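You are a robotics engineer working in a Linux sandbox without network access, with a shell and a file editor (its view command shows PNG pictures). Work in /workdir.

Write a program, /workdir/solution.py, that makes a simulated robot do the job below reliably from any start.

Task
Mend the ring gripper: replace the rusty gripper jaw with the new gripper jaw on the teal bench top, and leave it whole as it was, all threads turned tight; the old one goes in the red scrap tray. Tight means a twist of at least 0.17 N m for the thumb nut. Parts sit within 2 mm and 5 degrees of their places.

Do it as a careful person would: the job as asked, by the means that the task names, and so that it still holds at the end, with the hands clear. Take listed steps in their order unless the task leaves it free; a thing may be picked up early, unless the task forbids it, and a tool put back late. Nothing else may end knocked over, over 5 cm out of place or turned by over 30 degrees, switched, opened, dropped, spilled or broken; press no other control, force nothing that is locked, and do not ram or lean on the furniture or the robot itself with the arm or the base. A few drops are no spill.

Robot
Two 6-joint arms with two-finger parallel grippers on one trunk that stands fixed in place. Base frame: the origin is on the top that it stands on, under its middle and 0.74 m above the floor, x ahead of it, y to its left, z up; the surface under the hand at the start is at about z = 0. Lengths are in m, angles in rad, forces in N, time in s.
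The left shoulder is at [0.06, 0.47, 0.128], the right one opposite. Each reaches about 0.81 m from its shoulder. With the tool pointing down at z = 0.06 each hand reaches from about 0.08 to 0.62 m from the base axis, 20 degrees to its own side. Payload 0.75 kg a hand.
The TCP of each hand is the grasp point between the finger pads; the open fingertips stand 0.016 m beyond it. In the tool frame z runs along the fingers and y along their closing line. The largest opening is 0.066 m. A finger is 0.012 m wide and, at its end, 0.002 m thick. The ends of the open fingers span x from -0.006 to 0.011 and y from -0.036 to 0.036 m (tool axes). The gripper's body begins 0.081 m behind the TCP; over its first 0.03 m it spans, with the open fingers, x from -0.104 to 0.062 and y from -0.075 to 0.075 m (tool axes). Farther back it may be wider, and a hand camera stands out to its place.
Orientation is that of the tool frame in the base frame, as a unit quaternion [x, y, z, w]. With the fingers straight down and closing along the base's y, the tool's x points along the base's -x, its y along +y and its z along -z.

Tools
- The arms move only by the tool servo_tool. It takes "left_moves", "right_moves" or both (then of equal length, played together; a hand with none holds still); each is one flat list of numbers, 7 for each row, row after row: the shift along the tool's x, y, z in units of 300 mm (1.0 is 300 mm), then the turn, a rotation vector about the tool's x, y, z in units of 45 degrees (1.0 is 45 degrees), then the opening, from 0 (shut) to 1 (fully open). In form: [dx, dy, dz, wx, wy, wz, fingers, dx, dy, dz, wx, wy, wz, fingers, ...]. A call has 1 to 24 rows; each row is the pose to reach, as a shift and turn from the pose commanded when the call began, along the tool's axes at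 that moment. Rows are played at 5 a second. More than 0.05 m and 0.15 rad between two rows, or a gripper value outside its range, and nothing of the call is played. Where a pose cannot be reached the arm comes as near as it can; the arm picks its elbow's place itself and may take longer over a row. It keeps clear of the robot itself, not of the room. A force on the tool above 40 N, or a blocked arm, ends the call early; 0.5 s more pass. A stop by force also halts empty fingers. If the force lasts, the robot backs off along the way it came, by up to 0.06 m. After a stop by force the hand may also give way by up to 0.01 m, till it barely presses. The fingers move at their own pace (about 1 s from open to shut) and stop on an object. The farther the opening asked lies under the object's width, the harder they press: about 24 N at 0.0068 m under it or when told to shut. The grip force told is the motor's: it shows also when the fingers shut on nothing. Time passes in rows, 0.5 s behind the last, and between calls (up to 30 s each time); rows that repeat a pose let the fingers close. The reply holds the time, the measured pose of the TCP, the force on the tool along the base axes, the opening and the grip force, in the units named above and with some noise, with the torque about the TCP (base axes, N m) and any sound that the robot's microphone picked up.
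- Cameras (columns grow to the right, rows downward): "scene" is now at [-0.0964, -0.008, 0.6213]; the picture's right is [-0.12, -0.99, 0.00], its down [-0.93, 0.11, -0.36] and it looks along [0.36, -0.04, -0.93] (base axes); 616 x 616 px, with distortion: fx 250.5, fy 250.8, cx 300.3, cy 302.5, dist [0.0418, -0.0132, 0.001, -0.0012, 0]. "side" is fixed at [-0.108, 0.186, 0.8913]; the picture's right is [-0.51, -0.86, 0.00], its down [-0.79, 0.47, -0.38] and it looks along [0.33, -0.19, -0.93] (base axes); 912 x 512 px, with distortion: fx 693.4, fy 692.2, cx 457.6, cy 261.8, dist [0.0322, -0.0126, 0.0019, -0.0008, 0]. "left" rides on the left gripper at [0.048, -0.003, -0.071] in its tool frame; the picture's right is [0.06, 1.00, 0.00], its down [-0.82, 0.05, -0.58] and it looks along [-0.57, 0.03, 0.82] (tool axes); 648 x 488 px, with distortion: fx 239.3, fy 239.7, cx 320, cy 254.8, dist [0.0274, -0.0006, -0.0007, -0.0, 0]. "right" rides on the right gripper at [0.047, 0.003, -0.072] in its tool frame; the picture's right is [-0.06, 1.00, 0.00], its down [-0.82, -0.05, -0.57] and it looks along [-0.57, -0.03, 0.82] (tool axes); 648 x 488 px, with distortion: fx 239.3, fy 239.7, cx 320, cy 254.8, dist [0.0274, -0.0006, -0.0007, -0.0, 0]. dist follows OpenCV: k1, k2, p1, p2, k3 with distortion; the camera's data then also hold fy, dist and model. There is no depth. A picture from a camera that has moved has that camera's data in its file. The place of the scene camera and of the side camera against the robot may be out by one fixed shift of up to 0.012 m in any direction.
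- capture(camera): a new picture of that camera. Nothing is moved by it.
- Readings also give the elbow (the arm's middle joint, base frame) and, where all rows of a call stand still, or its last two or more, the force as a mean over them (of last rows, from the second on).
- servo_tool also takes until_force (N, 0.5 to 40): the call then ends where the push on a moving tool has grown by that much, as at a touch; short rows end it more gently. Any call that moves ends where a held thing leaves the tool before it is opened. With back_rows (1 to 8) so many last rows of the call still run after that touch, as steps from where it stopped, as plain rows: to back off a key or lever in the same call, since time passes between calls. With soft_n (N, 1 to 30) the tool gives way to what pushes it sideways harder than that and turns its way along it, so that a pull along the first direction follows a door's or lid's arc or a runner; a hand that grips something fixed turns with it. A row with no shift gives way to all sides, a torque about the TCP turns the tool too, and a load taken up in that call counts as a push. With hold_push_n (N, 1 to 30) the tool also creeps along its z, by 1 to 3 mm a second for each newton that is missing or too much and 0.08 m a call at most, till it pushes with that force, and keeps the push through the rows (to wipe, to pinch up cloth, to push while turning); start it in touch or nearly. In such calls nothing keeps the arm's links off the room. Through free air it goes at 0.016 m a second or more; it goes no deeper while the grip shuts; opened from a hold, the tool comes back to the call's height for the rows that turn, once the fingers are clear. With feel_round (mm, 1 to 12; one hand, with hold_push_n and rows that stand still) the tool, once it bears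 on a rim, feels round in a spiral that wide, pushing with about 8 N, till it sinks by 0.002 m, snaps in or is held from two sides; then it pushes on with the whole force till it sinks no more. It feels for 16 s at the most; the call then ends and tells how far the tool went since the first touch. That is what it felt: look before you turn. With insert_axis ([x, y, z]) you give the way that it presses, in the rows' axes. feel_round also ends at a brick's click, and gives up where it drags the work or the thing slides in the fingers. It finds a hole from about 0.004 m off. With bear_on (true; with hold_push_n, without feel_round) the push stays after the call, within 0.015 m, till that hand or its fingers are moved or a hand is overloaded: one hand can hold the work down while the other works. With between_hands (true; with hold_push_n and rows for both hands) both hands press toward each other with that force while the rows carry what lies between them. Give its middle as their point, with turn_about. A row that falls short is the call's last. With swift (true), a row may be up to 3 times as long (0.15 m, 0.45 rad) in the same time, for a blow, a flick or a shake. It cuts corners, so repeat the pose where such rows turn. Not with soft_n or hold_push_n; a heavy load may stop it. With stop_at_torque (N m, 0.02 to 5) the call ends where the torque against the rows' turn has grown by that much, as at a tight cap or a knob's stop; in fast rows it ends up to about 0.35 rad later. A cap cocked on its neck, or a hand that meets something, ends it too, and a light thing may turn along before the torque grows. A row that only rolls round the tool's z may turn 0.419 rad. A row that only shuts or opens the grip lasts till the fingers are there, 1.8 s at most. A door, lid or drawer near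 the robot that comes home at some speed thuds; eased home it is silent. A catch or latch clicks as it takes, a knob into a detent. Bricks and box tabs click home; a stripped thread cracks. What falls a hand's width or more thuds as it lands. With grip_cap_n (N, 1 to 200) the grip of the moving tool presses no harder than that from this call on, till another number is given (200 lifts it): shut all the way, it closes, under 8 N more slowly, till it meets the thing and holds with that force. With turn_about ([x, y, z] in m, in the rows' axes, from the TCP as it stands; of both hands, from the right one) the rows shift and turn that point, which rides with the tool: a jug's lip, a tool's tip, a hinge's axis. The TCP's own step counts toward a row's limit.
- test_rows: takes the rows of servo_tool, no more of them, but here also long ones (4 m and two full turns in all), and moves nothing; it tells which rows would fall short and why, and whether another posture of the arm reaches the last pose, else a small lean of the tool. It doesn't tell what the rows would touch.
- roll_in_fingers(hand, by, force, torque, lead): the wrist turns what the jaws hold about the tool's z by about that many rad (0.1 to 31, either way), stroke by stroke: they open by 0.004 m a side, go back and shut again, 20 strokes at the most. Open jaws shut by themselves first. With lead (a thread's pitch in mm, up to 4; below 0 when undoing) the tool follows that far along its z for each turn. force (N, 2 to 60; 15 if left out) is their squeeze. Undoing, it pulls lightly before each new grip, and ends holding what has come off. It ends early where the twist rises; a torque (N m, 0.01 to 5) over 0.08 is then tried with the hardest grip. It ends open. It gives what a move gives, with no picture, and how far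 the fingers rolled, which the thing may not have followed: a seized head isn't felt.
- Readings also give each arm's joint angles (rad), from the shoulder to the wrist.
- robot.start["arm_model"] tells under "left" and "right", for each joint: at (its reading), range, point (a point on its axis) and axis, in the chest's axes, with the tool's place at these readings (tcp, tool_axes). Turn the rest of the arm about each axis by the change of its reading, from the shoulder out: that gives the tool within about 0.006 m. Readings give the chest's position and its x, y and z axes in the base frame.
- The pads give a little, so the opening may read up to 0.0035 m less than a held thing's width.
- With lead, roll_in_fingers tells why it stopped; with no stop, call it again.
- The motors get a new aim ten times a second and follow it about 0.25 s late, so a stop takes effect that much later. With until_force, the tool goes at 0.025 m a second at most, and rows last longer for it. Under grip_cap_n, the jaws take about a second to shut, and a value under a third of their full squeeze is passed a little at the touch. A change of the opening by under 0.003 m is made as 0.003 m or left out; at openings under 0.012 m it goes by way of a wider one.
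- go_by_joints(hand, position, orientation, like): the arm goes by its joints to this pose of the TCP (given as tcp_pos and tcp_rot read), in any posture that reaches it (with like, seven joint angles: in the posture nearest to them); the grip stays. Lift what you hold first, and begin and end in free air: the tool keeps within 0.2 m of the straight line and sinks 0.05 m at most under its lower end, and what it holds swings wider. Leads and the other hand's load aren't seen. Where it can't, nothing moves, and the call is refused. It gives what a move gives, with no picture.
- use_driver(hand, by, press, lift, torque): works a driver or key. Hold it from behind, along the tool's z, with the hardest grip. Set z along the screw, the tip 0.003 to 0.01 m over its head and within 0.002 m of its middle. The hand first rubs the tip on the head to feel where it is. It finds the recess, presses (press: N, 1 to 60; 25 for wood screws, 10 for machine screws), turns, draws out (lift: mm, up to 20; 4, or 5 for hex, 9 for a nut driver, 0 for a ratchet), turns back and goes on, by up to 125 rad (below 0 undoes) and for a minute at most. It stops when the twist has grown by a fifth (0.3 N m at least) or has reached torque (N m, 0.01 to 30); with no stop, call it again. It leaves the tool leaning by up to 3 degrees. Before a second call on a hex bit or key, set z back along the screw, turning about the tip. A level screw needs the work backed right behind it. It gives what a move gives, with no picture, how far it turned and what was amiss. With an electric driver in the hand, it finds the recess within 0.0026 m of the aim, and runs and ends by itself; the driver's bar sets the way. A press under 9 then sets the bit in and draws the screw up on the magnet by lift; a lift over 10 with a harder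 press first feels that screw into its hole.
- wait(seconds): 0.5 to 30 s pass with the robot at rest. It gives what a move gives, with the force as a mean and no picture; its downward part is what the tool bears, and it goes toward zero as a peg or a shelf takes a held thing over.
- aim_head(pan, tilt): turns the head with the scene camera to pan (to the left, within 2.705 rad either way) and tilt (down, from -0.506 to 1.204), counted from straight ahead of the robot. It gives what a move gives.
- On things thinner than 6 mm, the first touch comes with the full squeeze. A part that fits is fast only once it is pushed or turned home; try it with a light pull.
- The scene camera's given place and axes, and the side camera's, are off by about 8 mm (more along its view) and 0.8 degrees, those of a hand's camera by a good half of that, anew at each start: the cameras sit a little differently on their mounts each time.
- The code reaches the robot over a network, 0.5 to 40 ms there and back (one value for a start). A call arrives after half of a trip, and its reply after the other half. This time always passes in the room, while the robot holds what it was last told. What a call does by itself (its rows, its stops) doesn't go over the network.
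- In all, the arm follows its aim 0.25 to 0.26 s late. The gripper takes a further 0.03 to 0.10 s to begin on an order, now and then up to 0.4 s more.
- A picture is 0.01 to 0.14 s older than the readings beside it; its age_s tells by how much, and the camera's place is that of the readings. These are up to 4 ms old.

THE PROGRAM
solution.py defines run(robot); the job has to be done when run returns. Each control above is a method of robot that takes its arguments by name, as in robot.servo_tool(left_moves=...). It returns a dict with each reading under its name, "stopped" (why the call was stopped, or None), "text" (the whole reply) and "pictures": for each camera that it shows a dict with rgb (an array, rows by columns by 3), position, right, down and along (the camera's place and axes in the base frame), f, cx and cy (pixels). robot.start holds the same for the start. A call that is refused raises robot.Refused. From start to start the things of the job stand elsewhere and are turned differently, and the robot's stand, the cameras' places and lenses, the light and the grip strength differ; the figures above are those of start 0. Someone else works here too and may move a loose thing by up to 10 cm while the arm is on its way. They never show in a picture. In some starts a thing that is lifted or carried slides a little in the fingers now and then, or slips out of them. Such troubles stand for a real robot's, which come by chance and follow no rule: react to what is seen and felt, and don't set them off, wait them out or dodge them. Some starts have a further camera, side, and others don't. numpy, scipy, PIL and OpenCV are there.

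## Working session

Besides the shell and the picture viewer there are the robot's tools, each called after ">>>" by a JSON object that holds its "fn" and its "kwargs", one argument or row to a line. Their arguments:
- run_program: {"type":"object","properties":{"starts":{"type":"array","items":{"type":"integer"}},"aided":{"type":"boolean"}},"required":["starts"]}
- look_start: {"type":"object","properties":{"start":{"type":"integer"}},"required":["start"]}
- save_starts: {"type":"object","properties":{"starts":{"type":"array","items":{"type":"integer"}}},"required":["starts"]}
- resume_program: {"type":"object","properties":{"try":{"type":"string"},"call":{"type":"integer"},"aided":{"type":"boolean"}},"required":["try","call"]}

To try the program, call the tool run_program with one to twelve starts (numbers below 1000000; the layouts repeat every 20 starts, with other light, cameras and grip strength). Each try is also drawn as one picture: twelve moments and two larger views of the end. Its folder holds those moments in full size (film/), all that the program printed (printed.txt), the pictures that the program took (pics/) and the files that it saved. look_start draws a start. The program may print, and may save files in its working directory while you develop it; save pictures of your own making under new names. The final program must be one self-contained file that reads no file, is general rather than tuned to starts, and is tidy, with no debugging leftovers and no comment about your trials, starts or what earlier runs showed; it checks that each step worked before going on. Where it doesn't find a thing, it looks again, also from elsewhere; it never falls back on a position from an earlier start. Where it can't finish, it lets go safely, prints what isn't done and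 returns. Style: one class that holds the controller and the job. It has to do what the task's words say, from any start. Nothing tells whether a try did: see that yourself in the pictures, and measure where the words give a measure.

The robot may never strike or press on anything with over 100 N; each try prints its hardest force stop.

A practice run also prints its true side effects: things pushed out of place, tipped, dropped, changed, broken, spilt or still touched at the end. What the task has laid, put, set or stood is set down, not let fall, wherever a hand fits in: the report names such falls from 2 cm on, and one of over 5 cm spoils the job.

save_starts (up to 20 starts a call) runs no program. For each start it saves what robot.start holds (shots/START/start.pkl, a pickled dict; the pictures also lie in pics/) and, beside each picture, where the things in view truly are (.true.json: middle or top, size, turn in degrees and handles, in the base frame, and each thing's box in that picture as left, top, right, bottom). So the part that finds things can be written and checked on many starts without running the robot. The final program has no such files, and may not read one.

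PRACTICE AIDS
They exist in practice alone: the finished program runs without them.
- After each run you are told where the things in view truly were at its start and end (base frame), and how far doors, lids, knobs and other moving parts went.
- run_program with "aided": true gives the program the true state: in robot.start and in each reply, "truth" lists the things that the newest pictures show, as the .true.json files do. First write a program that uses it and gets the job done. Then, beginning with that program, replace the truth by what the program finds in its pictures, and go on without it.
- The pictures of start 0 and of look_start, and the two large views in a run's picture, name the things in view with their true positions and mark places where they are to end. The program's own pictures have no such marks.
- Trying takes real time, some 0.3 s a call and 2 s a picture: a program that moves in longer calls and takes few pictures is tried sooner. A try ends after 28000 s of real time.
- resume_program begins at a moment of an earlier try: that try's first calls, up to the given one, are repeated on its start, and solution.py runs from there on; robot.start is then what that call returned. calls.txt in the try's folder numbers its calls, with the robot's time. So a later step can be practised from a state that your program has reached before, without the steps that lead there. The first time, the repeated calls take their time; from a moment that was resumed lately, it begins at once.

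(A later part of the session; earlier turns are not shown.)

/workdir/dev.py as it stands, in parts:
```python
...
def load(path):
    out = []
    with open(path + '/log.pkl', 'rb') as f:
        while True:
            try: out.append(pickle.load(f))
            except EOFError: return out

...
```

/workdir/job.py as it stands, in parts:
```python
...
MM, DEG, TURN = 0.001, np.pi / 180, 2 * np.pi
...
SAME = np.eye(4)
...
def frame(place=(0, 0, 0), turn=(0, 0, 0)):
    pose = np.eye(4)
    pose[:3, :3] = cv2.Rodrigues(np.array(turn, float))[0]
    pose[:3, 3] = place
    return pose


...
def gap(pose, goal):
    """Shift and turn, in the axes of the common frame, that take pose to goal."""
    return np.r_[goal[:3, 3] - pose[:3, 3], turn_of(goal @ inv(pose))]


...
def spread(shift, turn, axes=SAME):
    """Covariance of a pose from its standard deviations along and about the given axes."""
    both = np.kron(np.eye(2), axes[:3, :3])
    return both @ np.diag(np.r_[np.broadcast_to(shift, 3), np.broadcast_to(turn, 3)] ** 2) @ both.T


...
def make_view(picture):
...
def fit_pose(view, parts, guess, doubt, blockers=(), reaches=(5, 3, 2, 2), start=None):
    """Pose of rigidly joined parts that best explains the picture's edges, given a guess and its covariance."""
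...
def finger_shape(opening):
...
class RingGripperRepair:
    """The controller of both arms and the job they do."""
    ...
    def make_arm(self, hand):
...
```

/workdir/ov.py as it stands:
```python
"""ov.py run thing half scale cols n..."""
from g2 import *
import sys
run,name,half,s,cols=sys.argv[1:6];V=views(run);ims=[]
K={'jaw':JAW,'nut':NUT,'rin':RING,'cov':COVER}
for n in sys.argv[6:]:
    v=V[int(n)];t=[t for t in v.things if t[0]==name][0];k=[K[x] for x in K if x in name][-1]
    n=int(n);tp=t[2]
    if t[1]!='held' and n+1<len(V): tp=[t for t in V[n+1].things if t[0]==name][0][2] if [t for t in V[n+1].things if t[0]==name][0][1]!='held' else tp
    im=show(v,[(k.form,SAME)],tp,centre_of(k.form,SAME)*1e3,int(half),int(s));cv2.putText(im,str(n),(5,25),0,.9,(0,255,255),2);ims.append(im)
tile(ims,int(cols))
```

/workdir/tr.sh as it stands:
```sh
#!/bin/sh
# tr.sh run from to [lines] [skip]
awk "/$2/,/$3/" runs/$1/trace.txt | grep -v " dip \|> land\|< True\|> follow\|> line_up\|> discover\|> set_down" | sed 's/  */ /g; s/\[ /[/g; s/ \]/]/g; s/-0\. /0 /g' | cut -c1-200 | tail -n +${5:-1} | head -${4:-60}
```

View /workdir/v/m.png

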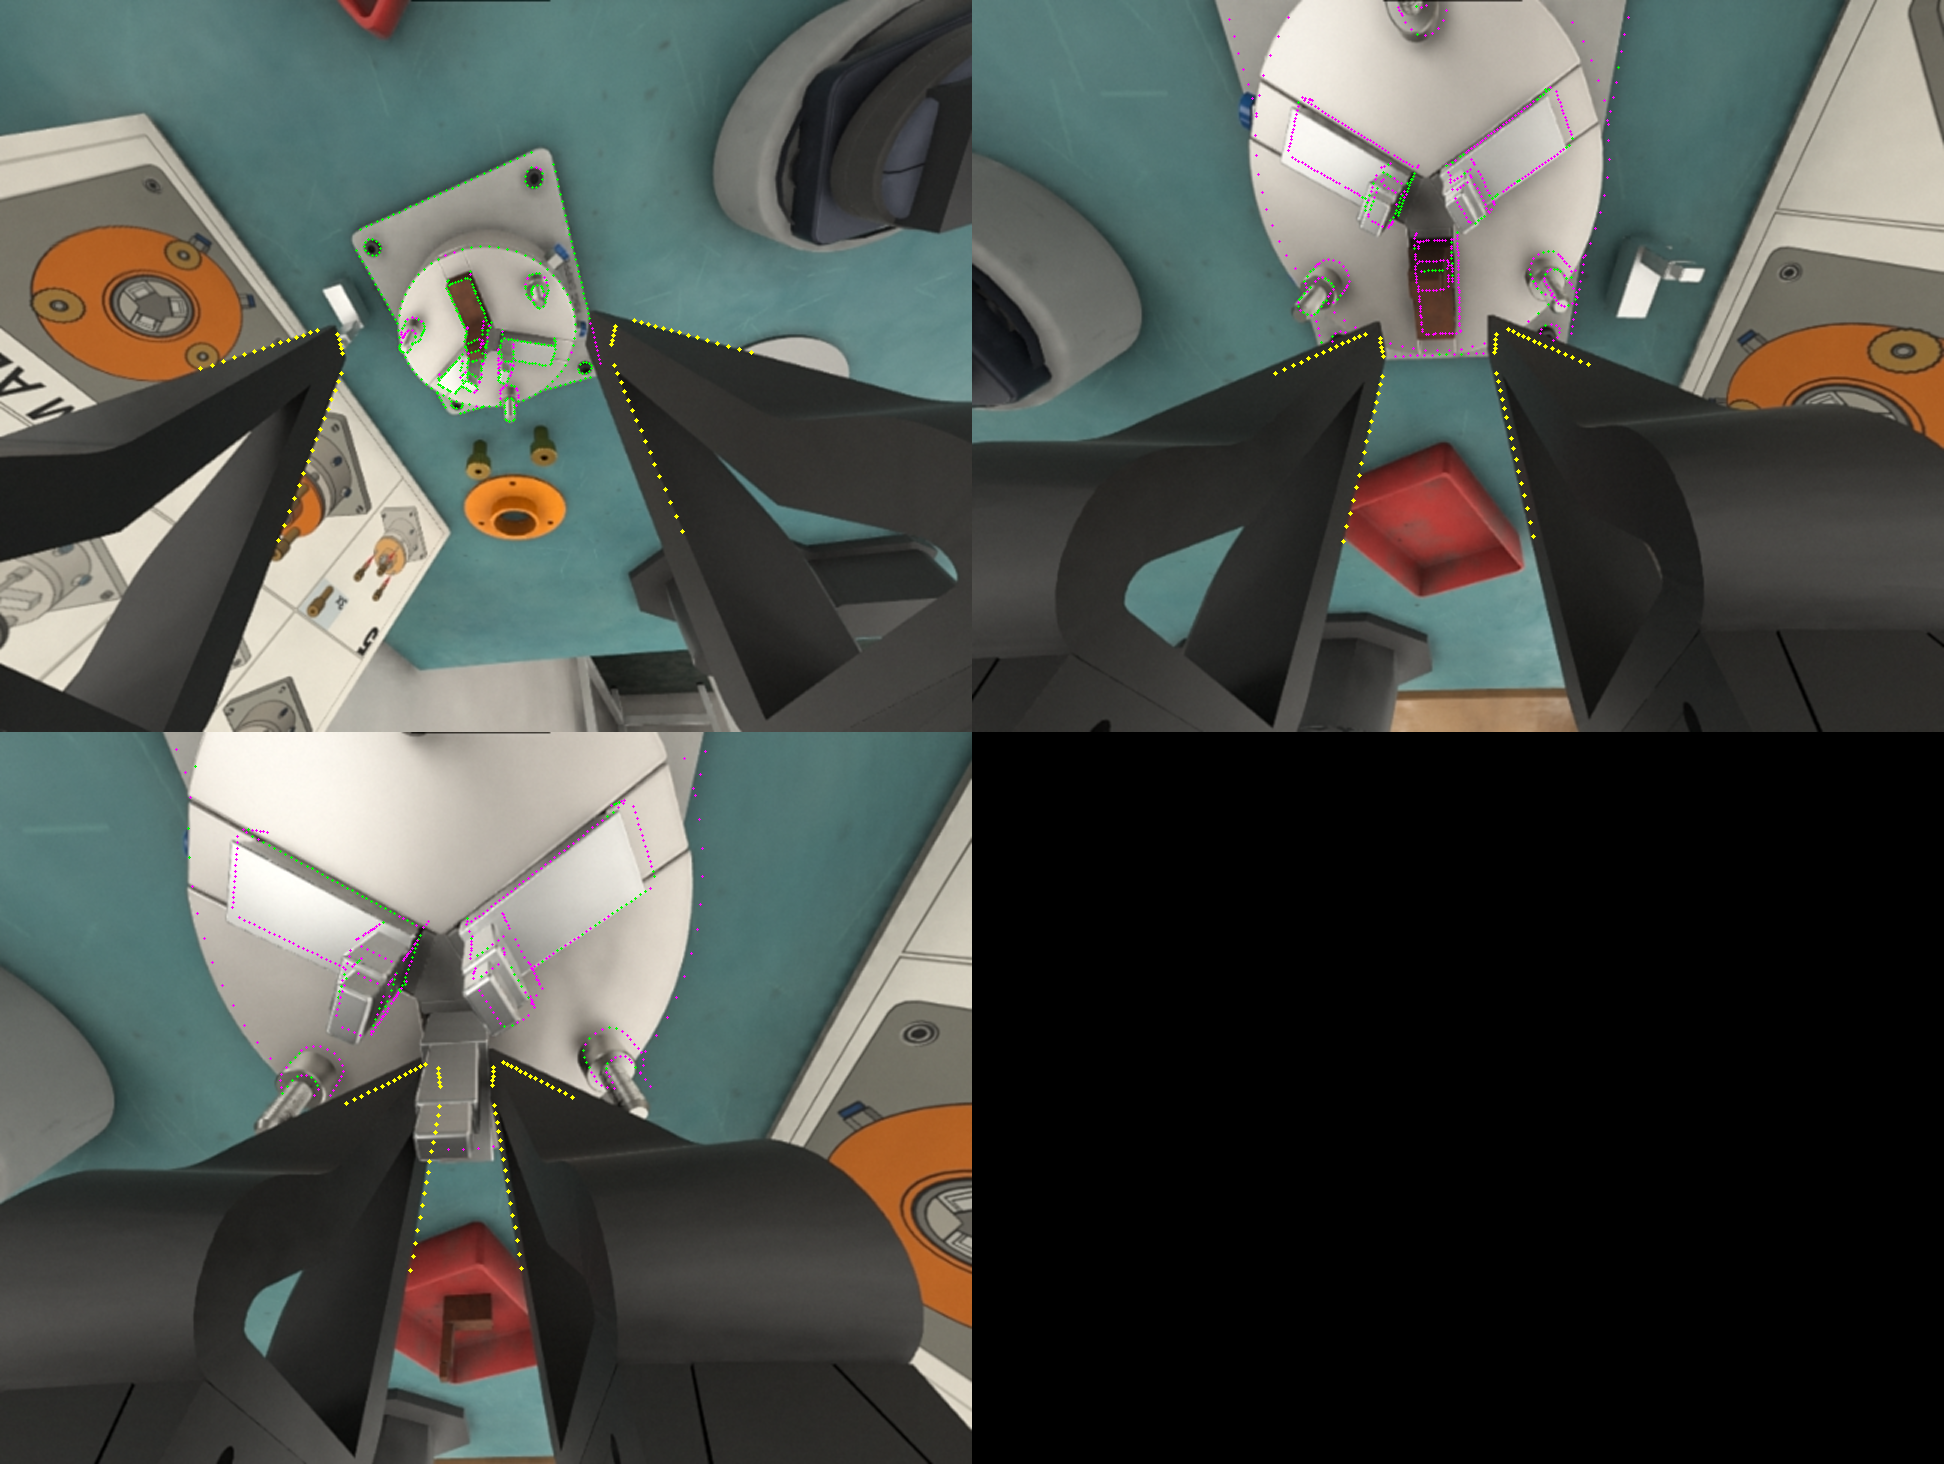

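```bash
cd /workdir && cat > mkfirst.py <<'E'
from g2 import *
import glob,pickle,sys
out=[]
for d in sorted(sum([glob.glob(f'runs/{r}_*') for r in sys.argv[1:]],[])):
    L=load(d);j=RingGripperRepair.__new__(RingGripperRepair);j.robot=Record(start=L[0][2]);seen={'left':0,'right':0}
    for kind,a,b,c in L:
        if kind=='capture' and a['camera'] in seen and seen[a['camera']]<3:
            h=a['camera'];seen[h]+=1;out.append((d[5:],h,seen[h],b['pictures'][h],b[h+'_width'],j.make_arm(h).mount))
pickle.dump(out,open('/tmp/first.pkl','wb'));print(len(out))
E
python mkfirst.py 022 023 024; cat > mb.py <<'E'
from job import *
import pickle,time,multiprocessing as mp
np.set_printoptions(suppress=True,precision=1,linewidth=200)
D=pickle.load(open('/tmp/first.pkl','rb'))
def one(i):
    run,h,k,pic,w,mount=D[i];v=make_view(pic);v.pose=SAME;t=time.time()
    parts=[(finger_shape(w),inv(mount))];doubt=spread(5*MM,.5*DEG)
    old=fit_pose(v,parts,SAME,doubt,reaches=(25,18,12,8,5,3,2,2))
    fits=[fit_pose(v,parts,SAME,doubt,(),(12,8,5,3,2,2),frame(np.array(s)*MM)) for s in itertools.product((0,-5,5),repeat=3)]
    new=max(fits,key=merit)
    return run,h,k,old.share,new.share,(mount@inv(old.pose))[:3,3]*1e3,(mount@inv(new.pose))[:3,3]*1e3,sum(norm(gap(f.pose,new.pose)[:3])<1e-3 for f in fits),time.time()-t
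R=mp.Pool(2).map(one,range(len(D)))
print(np.percentile([r[3] for r in R],[2,10,50]).round(2).tolist(),np.percentile([r[4] for r in R],[0,2,10,50]).round(2).tolist(),np.mean([r[8] for r in R]))
from collections import defaultdict
G=defaultdict(list)
for r in R: G[r[:2]].append(r)
for k,g in G.items():
    m=np.median([r[6] for r in g],0)
    for r in g:
        if norm(r[5]-m)>.8 or norm(r[6]-m)>.8: print(*r[:3],f'{r[3]:.2f} {r[4]:.2f}',r[5],r[6],m,r[7])
E
python mb.py
```

```text
Traceback (most recent call last):
  File "/workdir/mkfirst.py", line 8, in <module>
    h=a['camera'];seen[h]+=1;out.append((d[5:],h,seen[h],b['pictures'][h],b[h+'_width'],j.make_arm(h).mount))
                                                                          ~^^^^^^^^^^^^
KeyError: 'left_width'
Traceback (most recent call last):
  File "/workdir/mb.py", line 4, in <module>
    D=pickle.load(open('/tmp/first.pkl','rb'))
                  ~~~~^^^^^^^^^^^^^^^^^^^^^^^
FileNotFoundError: [Errno 2] No such file or directory: '/tmp/first.pkl'
```

```bash
cd /workdir && sed -i "s/b\[h+'_width'\]/W[h+'_width']/; s/    for kind,a,b,c in L:/    for kind,a,b,c in L:\n        if kind in('servo_tool','start'): W=b/" mkfirst.py && python mkfirst.py 022 023 024 && python mb.py
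```

```text
180
[0.51, 0.73, 0.99] [0.77, 0.83, 0.93, 0.99] 0.14452682336171468
022_start10 right 3 0.86 0.97 [ 45.4   2.3 -62.2] [ 48.1   7.1 -71. ] [ 48.1   7.4 -71. ] 7
022_start13 right 1 0.71 0.99 [ 40.    1.9 -68.1] [ 39.8   0.8 -69.3] [ 39.7   0.8 -69.3] 3
022_start13 right 2 0.70 0.97 [ 39.9   1.4 -68.7] [ 39.7   0.8 -69.3] [ 39.7   0.8 -69.3] 4
022_start5 right 3 0.89 1.00 [ 49.2   5.1 -70. ] [ 53.    0.7 -80.5] [ 52.9   0.8 -80.5] 1
022_start6 left 2 0.84 1.00 [ 47.8  -0.  -61.5] [ 50.9  -5.3 -70.6] [ 50.9  -5.2 -70.6] 3
022_start6 left 3 0.87 0.96 [ 47.9   0.  -61.6] [ 50.9  -5.2 -70.6] [ 50.9  -5.2 -70.6] 4
022_start6 right 1 0.54 0.79 [ 42.7   4.9 -60.6] [ 42.3   1.9 -66.4] [ 40.5   3.8 -60.7] 1
022_start8 left 1 0.41 0.86 [ 50.3  -2.3 -83.3] [ 47.  -11.1 -74.8] [ 47.  -11.1 -74.8] 1
022_start8 right 2 0.56 0.83 [ 51.3   2.2 -70.3] [ 49.4   1.2 -66.6] [ 49.6   1.2 -66.4] 5
023_start13 right 1 0.71 0.99 [ 40.1   2.  -68.1] [ 39.8   0.8 -69.3] [ 39.7   0.8 -69.3] 3
023_start13 right 2 0.73 1.00 [ 40.    1.9 -68.2] [ 39.7   0.7 -69.2] [ 39.7   0.8 -69.3] 5
023_start6 left 2 0.84 1.00 [ 47.9  -0.  -61.5] [ 50.9  -5.3 -70.6] [ 50.9  -5.2 -70.6] 3
023_start6 left 3 0.84 0.96 [ 47.9   0.  -61.5] [ 50.9  -5.2 -70.6] [ 50.9  -5.2 -70.6] 5
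023_start6 right 1 0.61 0.77 [ 42.9   4.6 -60.6] [ 41.8   2.5 -64.7] [ 40.5   3.8 -60.7] 1
023_start8 left 1 0.41 0.83 [ 50.3  -2.3 -83.2] [ 44.7  -6.4 -66.5] [ 47.  -11.  -74.7] 5
023_start8 right 2 0.56 0.86 [ 50.6   2.1 -69.5] [ 49.3   1.4 -66.8] [ 49.6   1.2 -66.3] 6
024_start10 right 1 0.87 0.97 [ 45.3   2.3 -62.3] [ 48.2   7.3 -70.8] [ 48.1   7.3 -71. ] 7
024_start10 right 2 0.86 0.99 [ 45.4   2.7 -62.3] [ 48.1   7.3 -71. ] [ 48.1   7.3 -71. ] 5
024_start10 right 3 0.87 1.00 [ 45.4   2.4 -62.2] [ 48.1   7.3 -71. ] [ 48.1   7.3 -71. ] 6
024_start15 right 1 0.60 1.00 [ 42.6   6.6 -69.1] [ 41.8   6.2 -69.1] [ 41.8   6.1 -69.2] 4
024_start15 right 2 0.47 0.89 [ 43.1   5.4 -63.4] [ 41.8   6.  -69.2] [ 41.8   6.1 -69.2] 5
024_start19 right 1 0.99 0.90 [ 55.    3.6 -81.1] [ 51.5  -1.2 -71.5] [ 51.5  -1.2 -71.5] 3
024_start19 right 2 1.00 1.00 [ 54.9   3.5 -81.1] [ 54.9   3.5 -81.1] [ 51.5  -1.2 -71.5] 1
024_start19 right 3 0.89 0.91 [ 50.6   7.9 -70.2] [ 51.4  -1.3 -71.5] [ 51.5  -1.2 -71.5] 4
024_start4 left 1 0.73 1.00 [ 41.6  -2.9 -69.9] [ 41.4  -2.3 -70.5] [ 41.4  -2.3 -70.5] 3
024_start8 left 1 0.40 0.84 [ 50.7  -2.  -84. ] [ 44.7  -6.4 -66.6] [ 47.  -10.9 -74.7] 5
024_start8 right 2 0.56 0.83 [ 50.5   2.3 -70.7] [ 49.4   1.2 -66.9] [ 49.5   1.2 -66.4] 2
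```

```bash
cd /workdir && sed -i "s/j.make_arm(h).mount))/j.make_arm(h).mount,L[0][2]['pictures'][h]['rgb']))/" mkfirst.py && python mkfirst.py 022 023 024 && cat > mb.py <<'E'
from job import *
import pickle,time,multiprocessing as mp
np.set_printoptions(suppress=True,precision=1,linewidth=200)
D=pickle.load(open('/tmp/first.pkl','rb'))
def one(i):
    run,h,k,pic,w,mount,rgb0=D[i];out=[]
    for p in (pic,dict(pic,rgb=np.maximum(pic['rgb'],rgb0))):
        v=make_view(p);v.pose=SAME;t=time.time()
        parts=[(finger_shape(w),inv(mount))];doubt=spread(6*MM,.5*DEG)
        fits=[fit_pose(v,parts,SAME,doubt,(),(8,5,3,2,2),frame(np.array(s)*MM)) for s in itertools.product((0,-4,4,-8,8),repeat=3)]
        new=max(fits,key=merit)
        rival=max([f for f in fits if norm(gap(f.pose,new.pose)[:3])>2e-3],key=merit)
        out.append((new.share,(mount@inv(new.pose))[:3,3]*1e3,sum(norm(gap(f.pose,new.pose)[:3])<1e-3 for f in fits),rival.share))
    return run,h,k,*out,time.time()-t
R=mp.Pool(2).map(one,range(len(D)))
for c in (3,4): print(np.percentile([r[c][0] for r in R],[0,2,10,50]).round(2).tolist(),np.percentile([r[c][2] for r in R],[0,2,10,50]).tolist(),'rival',np.percentile([r[c][3] for r in R],[50,90,98,100]).round(2).tolist(),np.mean([r[5] for r in R]))
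from collections import defaultdict
G=defaultdict(list)
for r in R: G[r[:2]].append(r)
for k,g in G.items():
    m=max([r[c] for r in g for c in (3,4)],key=lambda x:x[0])[1]
    for r in g:
        if norm(r[3][1]-m)>.8 or norm(r[4][1]-m)>.8 or r[4][0]<.93: print(*r[:3],f'{r[3][0]:.2f} {r[4][0]:.2f}',r[3][1],r[4][1],m)
E
python mb.py
```

```text
180
[0.83, 0.86, 0.94, 0.99] [1.0, 1.0, 4.0, 7.0] rival [0.83, 0.87, 0.91, 0.91] 0.5059982617696126
[0.73, 0.77, 0.96, 1.0] [1.0, 1.0, 3.0, 6.0] rival [0.84, 0.87, 0.91, 0.91] 0.5059982617696126
022_start6 right 1 1.00 0.76 [ 40.5   4.  -60.6] [ 41.5   2.9 -63.8] [ 40.5   4.  -60.6]
022_start6 right 2 1.00 0.73 [ 40.5   4.  -60.7] [ 41.8   2.6 -64.7] [ 40.5   4.  -60.6]
022_start6 right 3 0.99 0.76 [ 40.5   3.8 -60.7] [ 41.5   2.9 -63.7] [ 40.5   4.  -60.6]
022_start8 right 2 0.83 0.93 [ 49.4   1.2 -66.6] [ 49.6   1.6 -66.5] [ 49.7   1.2 -66.3]
023_start6 right 1 1.00 0.77 [ 40.5   4.  -60.6] [ 41.7   2.7 -64.1] [ 40.5   4.  -60.6]
023_start6 right 2 0.99 0.73 [ 40.5   4.  -60.7] [ 41.8   2.6 -64.7] [ 40.5   4.  -60.6]
023_start6 right 3 0.97 0.77 [ 40.5   3.9 -60.7] [ 41.5   2.8 -64. ] [ 40.5   4.  -60.6]
023_start8 right 2 0.86 0.93 [ 49.4   1.4 -66.8] [ 49.6   1.7 -66.5] [ 49.7   1.2 -66.3]
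024_start8 right 2 0.83 0.90 [ 49.4   1.2 -66.8] [ 49.6   1.7 -66.6] [ 49.7   1.1 -66.3]
```

```bash
cd /workdir && ./tr.sh 024_start15 "== fit the new" "== fit the jaw cov" 400 | cut -c1-185 | grep -v "> travel\|> bring\|> fit" | sed -n 12,75p
```

```text
 402 562.9 look#45 loc=False 0.00/0 corr [0. 0. 0. 0 0 0.]
 load 0.73/98x14 held [7. -0.4 24.2] tilt [-1.1 0.9] true-est [-0.4 -0.2 -1.2] yaw -85.0 tilt 0/1
 402 562.9 > insert new jaw [149.7 54.7 42.]
 406 567.6 look#46 loc=True 0.78/192 corr [-0.7 -0.5 1.1 -0.3 -0.1 -0.]
 load 0.81/113x4 held [6.4 0. 25.5] tilt [-2.4 0.5] to seat [-0.8 -0.2 39.2 -1.5 0.4 0.1] true-est [0.6 -0.9 0.8] yaw -90.0 tilt 1/2
 410 570.7 look#47 loc=True 0.69/185 corr [0 0. -0.2 0.1 0.1 -0.1]
 load 0.74/108x4 held [6.6 0. 25.6] tilt [-3.2 0.9] to seat [0.5 -0.5 10.1 -0.8 -0.4 -0.8] true-est [0.6 -1.3 1.] yaw -90.0 tilt 1/1
 415 573.6 look#48 loc=True 0.74/208 corr [0.3 0.1 0.1 0 -0.1 -0.]
 load 0.73/103x14 held [6.5 0 25.7] tilt [-3.2 1.] to seat [0.5 -0.4 8.9 -1.1 -0.9 0.1] true-est [-0.1 -0.6 1.1] yaw -89.0 tilt 1/1
 420 577.0 look#49 loc=True 0.77/214 corr [0.2 -0.1 0 -0.1 0 0.]
 load 0.71/99x14 held [6.3 -0.1 25.6] tilt [-2.6 1.] to seat [0.5 -0.6 8.3 -0.6 -0.9 0.3] true-est [-0.2 -1.1 0.7] yaw -89.0 tilt 1/1
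 425 580.3 look#50 loc=True 0.73/202 corr [-0.2 -0.1 0. 0 -0.1 -0.1]
 load 0.74/108x4 held [7. -0.3 27.4] tilt [-5.4 1.2] to seat [0.5 -1.8 9. -3.7 -1.3 -0.2] true-est [0. -1.3 3.1] yaw -89.0 tilt 1/4
 428 581.8 look#51 loc=True 0.73/198 corr [-0.1 0. 0. 0.2 0. 0.]
 load 0.79/111x4 held [6.7 -0.1 25.7] tilt [-3.7 0.9] to seat [-0.1 -0.1 12.9 1.5 -0.2 0.5] true-est [0.1 -0.8 1.1] yaw -89.0 tilt 4/1
 437 587.8 look#52 loc=True 0.72/202 corr [0 0.1 -0.3 -0.1 0.1 0.]
 load 0.72/101x4 held [6.8 -0.2 25.5] tilt [-3.9 1.1] to seat [-0.3 0.1 10.1 -0.6 -0.6 -0.2] true-est [0.6 -0.9 0.9] yaw -89.0 tilt 2/1
 442 590.8 look#53 loc=True 0.66/185 corr [0.2 -0.3 0.3 0 -0.1 0.]
 load 0.70/101x14 held [6.8 -0.3 25.6] tilt [-4. 1.3] to seat [0.8 0.6 9.9 -0.5 -1.1 -0.] true-est [0.6 -1.3 1.1] yaw -89.0 tilt 2/1
 445 592.7 look#54 loc=True 0.70/199 corr [-0.2 0.2 -0.1 0 0 -0.]
 load 0.78/111x14 held [7.3 -0.2 29.4] tilt [-10.8 1.] to seat [-0.4 -1.1 5.2 -7.6 -0.6 -0.2] true-est [0.6 -3.6 5.] yaw -89.0 tilt 2/8
 451 597.5 < False
 452 597.5 look#55 loc=True 0.66/164 corr [0.3 -0.1 0.2 0.2 0.1 0.1]
 load 0.74/94x14 held [6.8 -0.2 25.4] tilt [-4. 0.8] to seat [0.3 0.2 6. 7.9 1.4 0.8] true-est [0.1 -0.4 0.3] yaw -89.0 tilt 10/8
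 458 602.0 look#56 loc=True 0.68/192 corr [-0.1 0.1 -0.5 -0.2 0 -0.1]
 load 0.72/97x14 held [11.6 -0.2 26.9] tilt [-16.5 0.7] to seat [0.1 -4.5 -2. -12.7 0.3 0.2] true-est [-0.2 -1.3 3.6] yaw -90.0 tilt 2/13
 458 602.0 > leave new jaw
 462 606.0 look#57 loc=True 0.72/355 corr [0.3 0.1 0.3 -0.1 0 0.1]
 462 606.0 accept new jaw True 0.73/98 [-0.3 2.2 -1.6 6.1 1. 0.1] at [-0.3 -27.7 38.5 -6.2 -4.1 -89.5] true-est [-0.3 -1. 3.7] yaw -90.0 tilt 0/7
 462 606.0 TROUBLE Trouble('the new jaw does not sit in its place')
 462 606.0 > fetch new jaw .
 467 610.5 look#58 loc=True 0.75/341 corr [-0.3 0. -0.1 0. 0. 0.]
 467 610.5 accept new jaw True 0.83/108 [0.6 1.8 3.4 6.4 -2.1 -1.2] at [0.3 -26. 41.9 0.5 -0.7 -90.9] true-est [0. -0.1 0.1] yaw -90.0 tilt 0/1
 472 614.6 look#59 loc=True 0.66/271 corr [-0.1 -0.3 0.2 0. 0. -0.]
 472 614.6 accept new jaw True 0.77/133 [-0.1 0. 0.3 0.8 0.5 0.7] at [0.2 -25.9 42.2 0.7 0.4 -90.2] true-est [-0.1 0.2 -0.2] yaw -90.0 tilt 0/1
 472 614.6 grip rank 0 lean 0 left [1.4 0.3 1.7 0 1.1 2.8]
 475 618.7 look#60 loc=True 0.77/194 corr [0.2 0.3 -0.5 0. 0.1 -0.]
 load 0.75/102x4 held [6. 0.1 24.8] tilt [-1.1 0.2] to seat [0.6 -0.1 22.5 -1.1 -0.6 0.5] true-est [-0.4 -0.8 1.5] yaw -90.0 tilt 1/1
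 475 618.7 > insert new jaw [149.7 54.7 42.]
 477 619.5 look#61 loc=True 0.78/190 corr [-0.2 0.3 0.2 0 -0.1 0.1]
 load 0.83/109x4 held [5.9 0.1 25.1] tilt [-1.3 0.2] to seat [-0.8 0.6 39.9 -0.4 -0.2 -0.7] true-est [-0.2 -1.2 2.1] yaw -91.0 tilt 1/0
 481 623.1 look#62 loc=True 0.71/193 corr [0 -0.3 0.3 0 0.1 -0.1]
 load 0.70/97x14 held [6. 0.1 25.4] tilt [-2.1 0.4] to seat [0.1 -0.8 10.3 -1.2 -0.2 0.6] true-est [0. -1.2 1.7] yaw -90.0 tilt 1/1
 484 625.7 < False
 485 625.7 look#63 loc=True 0.71/190 corr [-0.2 -0.2 -0.2 0 0. 0.]
 load 0.76/97x14 held [5.6 -0.1 25.] tilt [-0.8 0.5] to seat [0. 1.1 4.2 1. -0.1 0.9] true-est [0 -1.1 1.8] yaw -90.0 tilt 2/1
 490 629.4 look#64 loc=True 0.73/206 corr [0 0.3 -0.2 0. 0.1 -0.]
 load 0.82/100x14 held [10.3 -0.2 26.6] tilt [-13.5 0.6] to seat [0.1 -4. -2.7 -12.3 0.6 0.4] true-est [-0.4 -1.6 3.3] yaw -91.0 tilt 1/12
 490 629.4 > leave new jaw
 494 633.4 look#65 loc=True 0.73/348 corr [0.1 0. 0.1 -0.1 -0.1 0.1]
 494 633.4 accept new jaw True 0.76/104 [0 1.9 -1.9 4.5 -0.9 0.4] at [0. -27.8 37.4 -5.7 -6.5 -89.2] true-est [0.2 -1.5 4.9] yaw -91.0 tilt 0/8
 494 633.4 TROUBLE Trouble('the new jaw does not sit in its place')
 494 633.4 > fetch new jaw .
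 499 637.3 look#66 loc=True 0.75/346 corr [-0.2 -0.2 0.1 0.1 0. -0.1]
 499 637.3 accept new jaw True 0.76/100 [0. 1.6 2.9 6.2 0. -1.4] at [0.1 -26.2 40.3 -0.9 -1.6 -90.7] true-est [0.1 -0.4 1.8] yaw -91.0 tilt 0/2
 504 641.4 look#67 loc=True 0.68/281 corr [0.2 0. -0.2 0 0. 0.]
 504 641.4 accept new jaw True 0.85/145 [0.1 0.9 2.7 4.2 0.1 -0.5] at [0.2 -25.3 42.9 2.2 1.8 -91.2] true-est [-0.1 0.4 -0.9] yaw -91.0 tilt 0/3
 505 642.5 grip rank 0 lean 2 left [1.4 0.3 1.7 0 1.2 2.8]
 508 646.4 look#68 loc=True 0.75/189 corr [0.1 -0.1 0.3 0.1 0 -0.]
 load 0.82/115x4 held [6.5 0. 26.3] tilt [-3.2 0.4] to seat [-0.3 0 23.3 -0.7 0 -1.4] true-est [0.3 -0.7 1.7] yaw -91.0 tilt 0/1
 508 646.4 > insert new jaw [149.7 54.7 42.]
 510 647.2 look#69 loc=True 0.80/197 corr [-0.2 0.5 -0.5 -0.1 -0.1 0.]
 load 0.82/114x4 held [6.5 0.1 26.4] tilt [-3.5 0.4] to seat [-0.4 0.2 39. -0.6 0 0.4] true-est [0.3 -1. 2.] yaw -89.0 tilt 1/1
 514 650.9 look#70 loc=True 0.69/188 corr [0.1 -0.5 0.1 -0.1 0.1 0.]
```

```bash
cd /workdir && python ov.py 024_start15 "new jaw" 75 4 3 45 47 54 56 57 59
```

```text
(no output)
```

View /workdir/v/m.png

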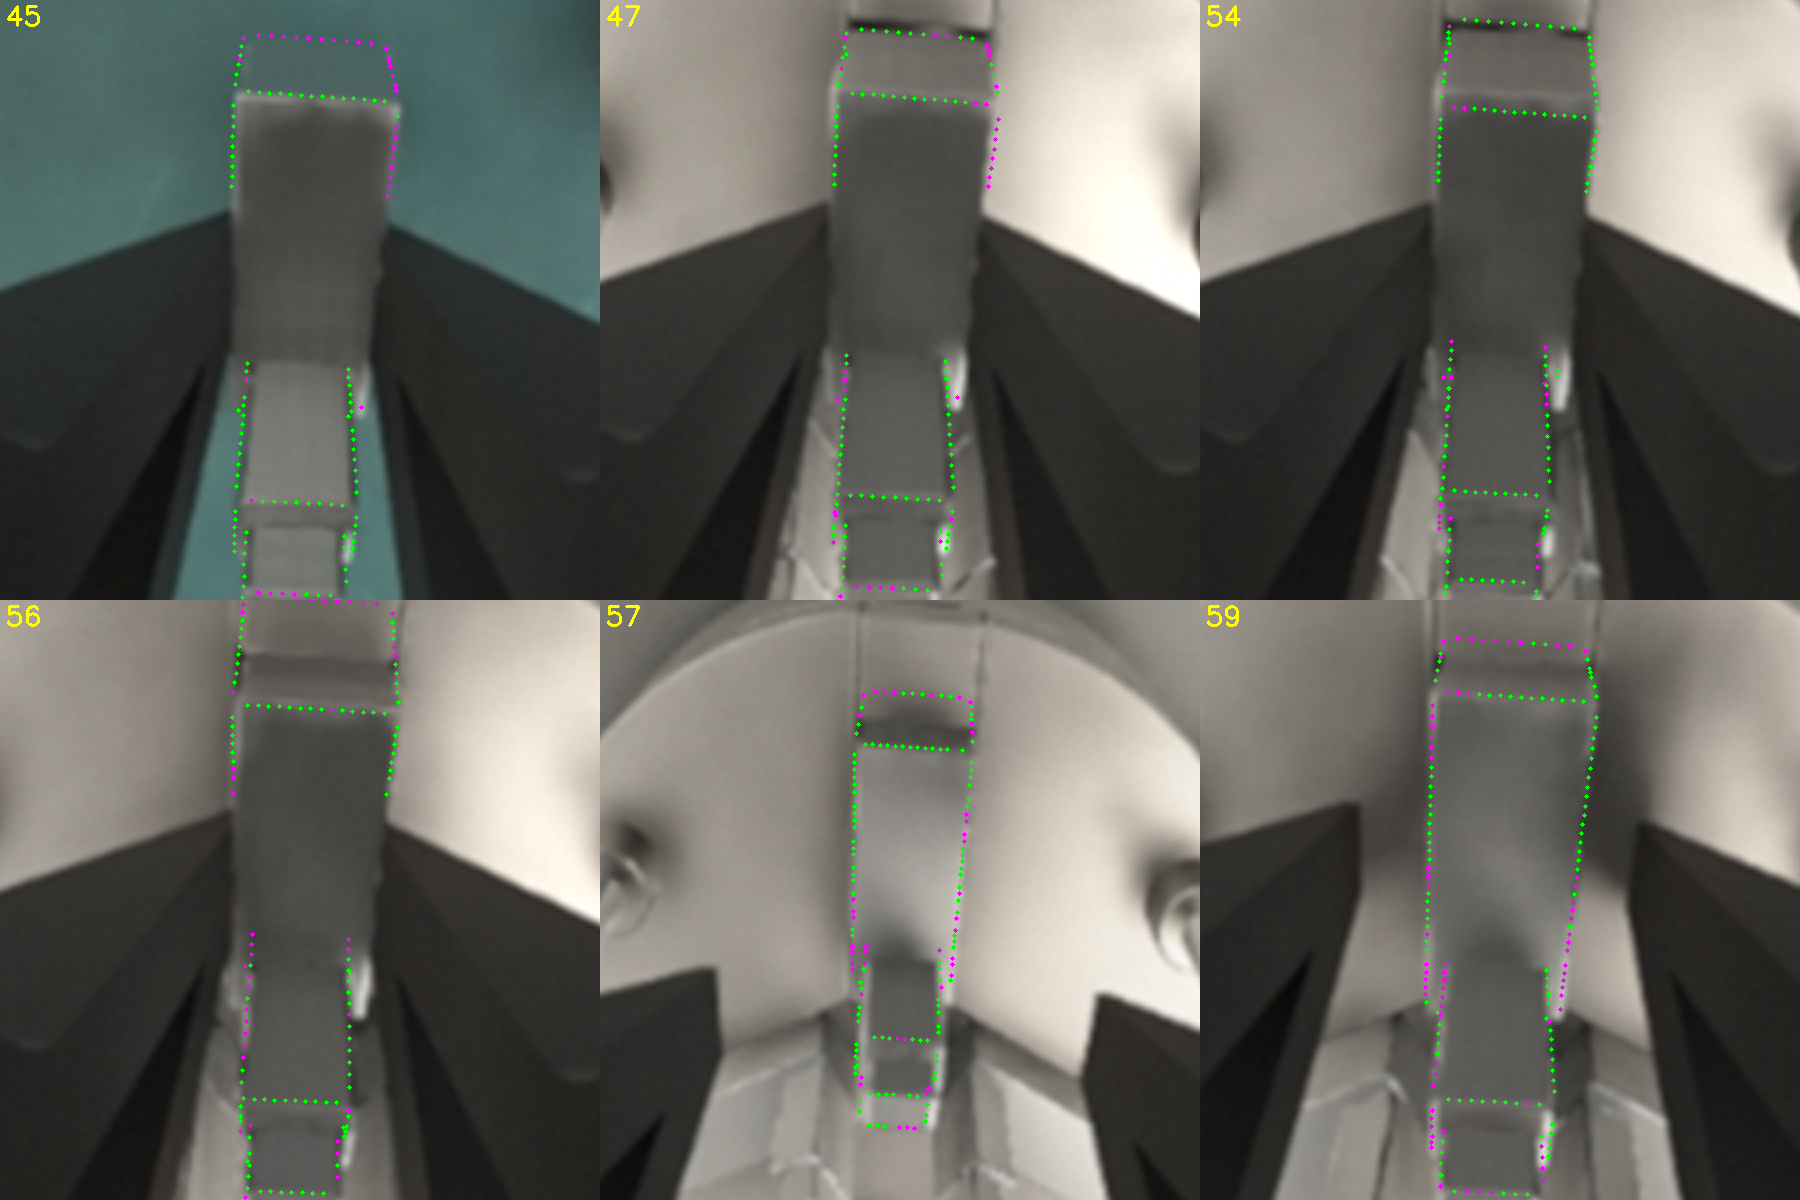

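```bash
cd /workdir && ./tr.sh 024_start2 "== check" "XXX" 22 | grep "accept\|look"; ./tr.sh 024_start19 "== screw on the thumb nut 1" "== screw on the thumb nut 2" 400 | grep -A3 "> leave\|> reach" | grep "accept\|look"; cat > ins.py <<'E'
import sys,re,glob
for d in sorted(sum([glob.glob(f'runs/{r}_*') for r in sys.argv[1:]],[]),key=lambda d:(d[5:8],int(d.split('start')[1]))):
    out=[];cur=None
    for l in open(d+'/trace.txt'):
        m=re.search(r'> insert (.*?) \[',l)
        if m: out.append([m.group(1).split()[-1][:3],0,'']);cur=out[-1]
        elif cur and '> line_up' in l: cur[1]+=1
        elif cur and re.search('> set_down|> comes_off',l): cur=None
        elif cur and 'TROUBLE' in l: cur[2]='!';cur=None
    print(d[5:],' '.join(f'{a}:{b}{c}' for a,b,c in out))
E
python ins.py 023 024
```

```text
 868 1080.9 look#95 loc=True 0.75/503 corr [-0.2 -0.2 0.2 -0.1 -0.1 0.1]
 868 1080.9 accept thumb nut 1 True 0.83/52 [-0.1 0. -0.4 0.4 -0.1 -0.] at [-0.3 45. 68.6 0.4 -0.1 -0.] true-est [0.4 0.1 0.4] yaw 72.0 tilt 0/0
 868 1080.9 accept thumb nut 2 True 0.83/54 [-0.4 0.2 -3. -0.2 0.1 -0.] at [-39.3 -22.5 66. -0.2 0.1 -0.] true-est [0.2 0.4 3.] yaw 57.0 tilt 0/0
 868 1080.9 accept thumb nut 3 True 0.76/44 [0.6 0 -0.8 0.3 -0.3 -0.] at [39.7 -22.3 68.2 0.3 -0.3 -0.] true-est [-0.6 0.4 0.8] yaw 93.0 tilt 0/0
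 868 1080.9 accept guard ring True 0.93/126 [0.2 0.5 0.2 0.4 -0.5 0.] at [0.2 0.5 65.2 0.4 -0.5 0.] true-est [-0.1 0.6 -0.2] yaw -90.0 tilt 0/1
 870 1085.0 look#96 loc=True 0.77/536 corr [0.4 0.3 0 -0.1 0.2 -0.]
 870 1085.0 accept thumb nut 2 True 0.85/53 [-1.3 -0.9 0.8 0. 0.4 -0.] at [-40.5 -23.4 66.8 -0.2 0.5 -0.] true-est [1.4 1.3 2.2] yaw 57.0 tilt 0/1
 873 1095.3 look#97 loc=True 0.82/556 corr [-0.2 -0.4 -0.2 0.1 -0.2 -0.]
 873 1095.3 accept thumb nut 2 True 0.88/50 [1.3 -0.6 0. -0.4 -0.1 0.1] at [-39.3 -24. 66.9 -0.6 0.4 0.1] true-est [0.2 1.8 2.1] yaw 57.0 tilt 0/1
 875 1099.5 look#98 loc=True 0.75/518 corr [-0.2 0.1 0.3 0. -0.1 0.1]
 761 904.2 look#102 loc=True 0.73/344 corr [-0.2 0.3 -0.1 0 -0.1 0.1]
 761 904.2 accept thumb nut 1 True 0.87/58 [-0.1 1.4 -2.7 4.5 0.3 0.] at [-0.2 46.4 66.3 4.5 0.3 0.] true-est [0.2 -0.1 2.8] yaw 53.0 tilt 0/5
 765 912.9 look#103 loc=True 0.56/309 corr [-0.2 -0.1 0.2 0.2 0 -0.]
 765 912.9 accept thumb nut 1 True 0.88/56 [-0.3 0.4 2.3 -1.8 -0.1 0.] at [-0.6 46.8 68.5 2.7 0.2 0.] true-est [0.5 -1. 0.5] yaw 53.0 tilt 0/3
 813 957.7 look#105 loc=True 0.74/356 corr [0. -0.1 -0.3 -0.3 0.1 0.1]
 813 957.7 accept thumb nut 1 True 0.84/58 [0.2 1.3 -2.2 3.7 -0.4 0.1] at [0. 46.3 66.8 3.7 -0.4 0.1] true-est [0.1 -0.2 2.2] yaw 50.0 tilt 0/4
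 817 966.5 look#106 loc=True 0.57/323 corr [-0.1 0.4 0.3 0.2 -0.1 -0.]
 817 966.5 accept thumb nut 1 True 0.86/60 [-0.3 -0.9 2.7 -2.9 0 -0.] at [-0.3 45.4 69.5 0.8 -0.4 0.1] true-est [0.4 -0.1 -0.5] yaw 50.0 tilt 0/1
 865 1011.7 look#108 loc=True 0.75/361 corr [0.3 0.4 0.3 -0.3 -0.2 0.1]
 865 1011.7 accept thumb nut 1 True 0.79/60 [0.2 -0.7 2. -3.2 -1.1 0.1] at [0.1 44.3 71. -3.2 -1.1 0.1] true-est [0.3 -0.3 -2.] yaw 50.0 tilt 0/3
 869 1020.4 look#109 loc=True 0.62/339 corr [-0.6 0 0.1 0.2 0. 0.1]
 869 1020.4 accept thumb nut 1 True 0.86/65 [-0.5 0.9 -1.4 3.8 0.8 0.] at [-0.4 45.3 69.6 0.7 -0.2 0.1] true-est [0.5 -0.1 -0.6] yaw 50.0 tilt 0/1
 919 1066.7 look#111 loc=True 0.74/347 corr [-0.2 0.2 0.1 -0.3 0 0.1]
 919 1066.7 accept thumb nut 1 True 0.78/49 [0. -0.2 -1. 0.3 -0.2 -0.] at [-0.1 44.8 68. 0.3 -0.2 -0.] true-est [0.1 0.3 1.] yaw 49.0 tilt 0/0
023_start0 jaw:1 cov:1 rin:2 1:1 2:1 3:1
023_start2 jaw:1 jaw:1 jaw:0!
023_start4 jaw:1 jaw:1 cov:1 rin:2 1:1 2:1 3:1
023_start6 jaw:1 cov:1 rin:2 1:1 2:1 3:2
023_start8 jaw:4 cov:1 rin:2 1:1 2:0! 2:0! 2:0! 2:0! 2:0! 2:0! 2:0! 2:0! 2:0! 2:0!
023_start9 jaw:1 cov:1 rin:2 1:1 2:1 3:1
023_start13 jaw:2 cov:1 rin:2 1:1 2:1 3:1
023_start14 jaw:2 cov:1 rin:2 1:1 2:1 3:1
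024_start1 jaw:8 jaw:2 cov:1 rin:2 1:1 2:1 3:1
024_start2 jaw:2 cov:1 rin:2 1:1 2:1 3:1
024_start3 jaw:2 cov:1 rin:2 1:1 2:1 3:1
024_start4 jaw:1 cov:1 rin:2 1:1 2:1 3:1
024_start5 jaw:3 cov:1 rin:2 1:1 2:1 3:1
024_start8 jaw:1 cov:1 rin:4
024_start9 jaw:1 cov:1 rin:2 1:1 2:1 3:1
024_start10 jaw:16! jaw:16! jaw:2 jaw:16! jaw:16! jaw:16! jaw:16! jaw:16! jaw:13 jaw:16!
024_start11 jaw:1 cov:1 rin:2 1:1 2:1 3:2
024_start15 jaw:3 jaw:1 jaw:2!
024_start16 jaw:1! jaw:1 cov:1 rin:2 1:1 2:1 3:1
024_start19 jaw:6 jaw:1 cov:1 rin:2 1:2 2:1 3:1
```

```bash
cd /workdir && python - <<'E'
import re,glob,numpy as np
np.set_printoptions(suppress=True,precision=1,linewidth=200)
for d in sorted(glob.glob('runs/02[234]_*')):
    prev=None;name=''
    for l in open(d+'/trace.txt'):
        m=re.search(r'> (fetch|unscrew) (.*?)( \.|$)',l)
        if m: name=m.group(2);prev=None
        if '> land' in l: prev=None
        m=re.search(r'load .* held \[([^\]]*)\] tilt \[([^\]]*)\]',l)
        if m:
            h=np.array((m.group(1)+' '+m.group(2)).split(),float)
            if prev is not None and abs(h[2]-prev[2])>1.5 and ('ring' in name or 'cover' in name or 'rusty' in name): print(d[5:],name,h-prev)
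            prev=h
E
```

```text
022_start0 rusty jaw [-0.3  0.   4.4  2.1  0.1]
022_start0 rusty jaw [-1.4  0.1  5.   3.  -0.1]
022_start10 rusty jaw [-0.2  0.   4.7  1.2  0. ]
022_start10 rusty jaw [ 0.  -0.1  2.7 -0.6  0. ]
022_start13 guard ring [ 0.2  0.2  2.2  0.  -1. ]
022_start13 rusty jaw [-0.5 -0.1  4.1  1.3  0.3]
022_start13 rusty jaw [-0.4  0.   2.9  1.7  0.1]
022_start14 jaw cover [-0.1 -0.1  2.3  0.  -0.2]
022_start14 rusty jaw [-0.3  0.   3.3  1.8  0. ]
022_start14 rusty jaw [-0.8 -0.1  4.4  2.4 -0.1]
022_start14 rusty jaw [-0.3 -0.1  2.8  0.5 -0.1]
022_start4 jaw cover [-0.7  0.3  5.6 -0.4 -0.5]
022_start4 rusty jaw [-0.3  0.   2.7  1.   0. ]
022_start4 rusty jaw [-0.4 -0.   4.3  1.8 -0.1]
022_start4 rusty jaw [-0.1  0.1  2.2 -0.1  0.1]
022_start8 guard ring [ 0.4  0.1  1.8 -0.3 -0.6]
022_start9 rusty jaw [-0.4  0.   3.9  0.1 -0.3]
022_start9 rusty jaw [-0.9 -0.1  4.8  1.3  0. ]
022_start9 rusty jaw [-0.4  0.   3.6  1.3 -0.1]
022_start9 rusty jaw [-1.  -0.1  6.1  2.6  0.1]
022_start9 rusty jaw [-0.7  0.1  5.7 -0.4 -0.2]
022_start9 rusty jaw [-0.3  0.   4.1  2.2 -0.1]
022_start9 rusty jaw [-0.6  0.   3.8  1.3  0. ]
023_start4 jaw cover [-0.3  0.   2.1  0.3 -0.1]
023_start9 jaw cover [ 0.   0.1  2.6  0.  -0.1]
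023_start9 rusty jaw [-0.1  0.1  2.7  0.8 -0.2]
023_start9 guard ring [-0.1 -0.1  3.2  0.   0.1]
024_start5 jaw cover [ 0.   0.   3.7 -0.1  0. ]
024_start9 guard ring [ 0.  -0.1  2.8 -0.1  0. ]
```

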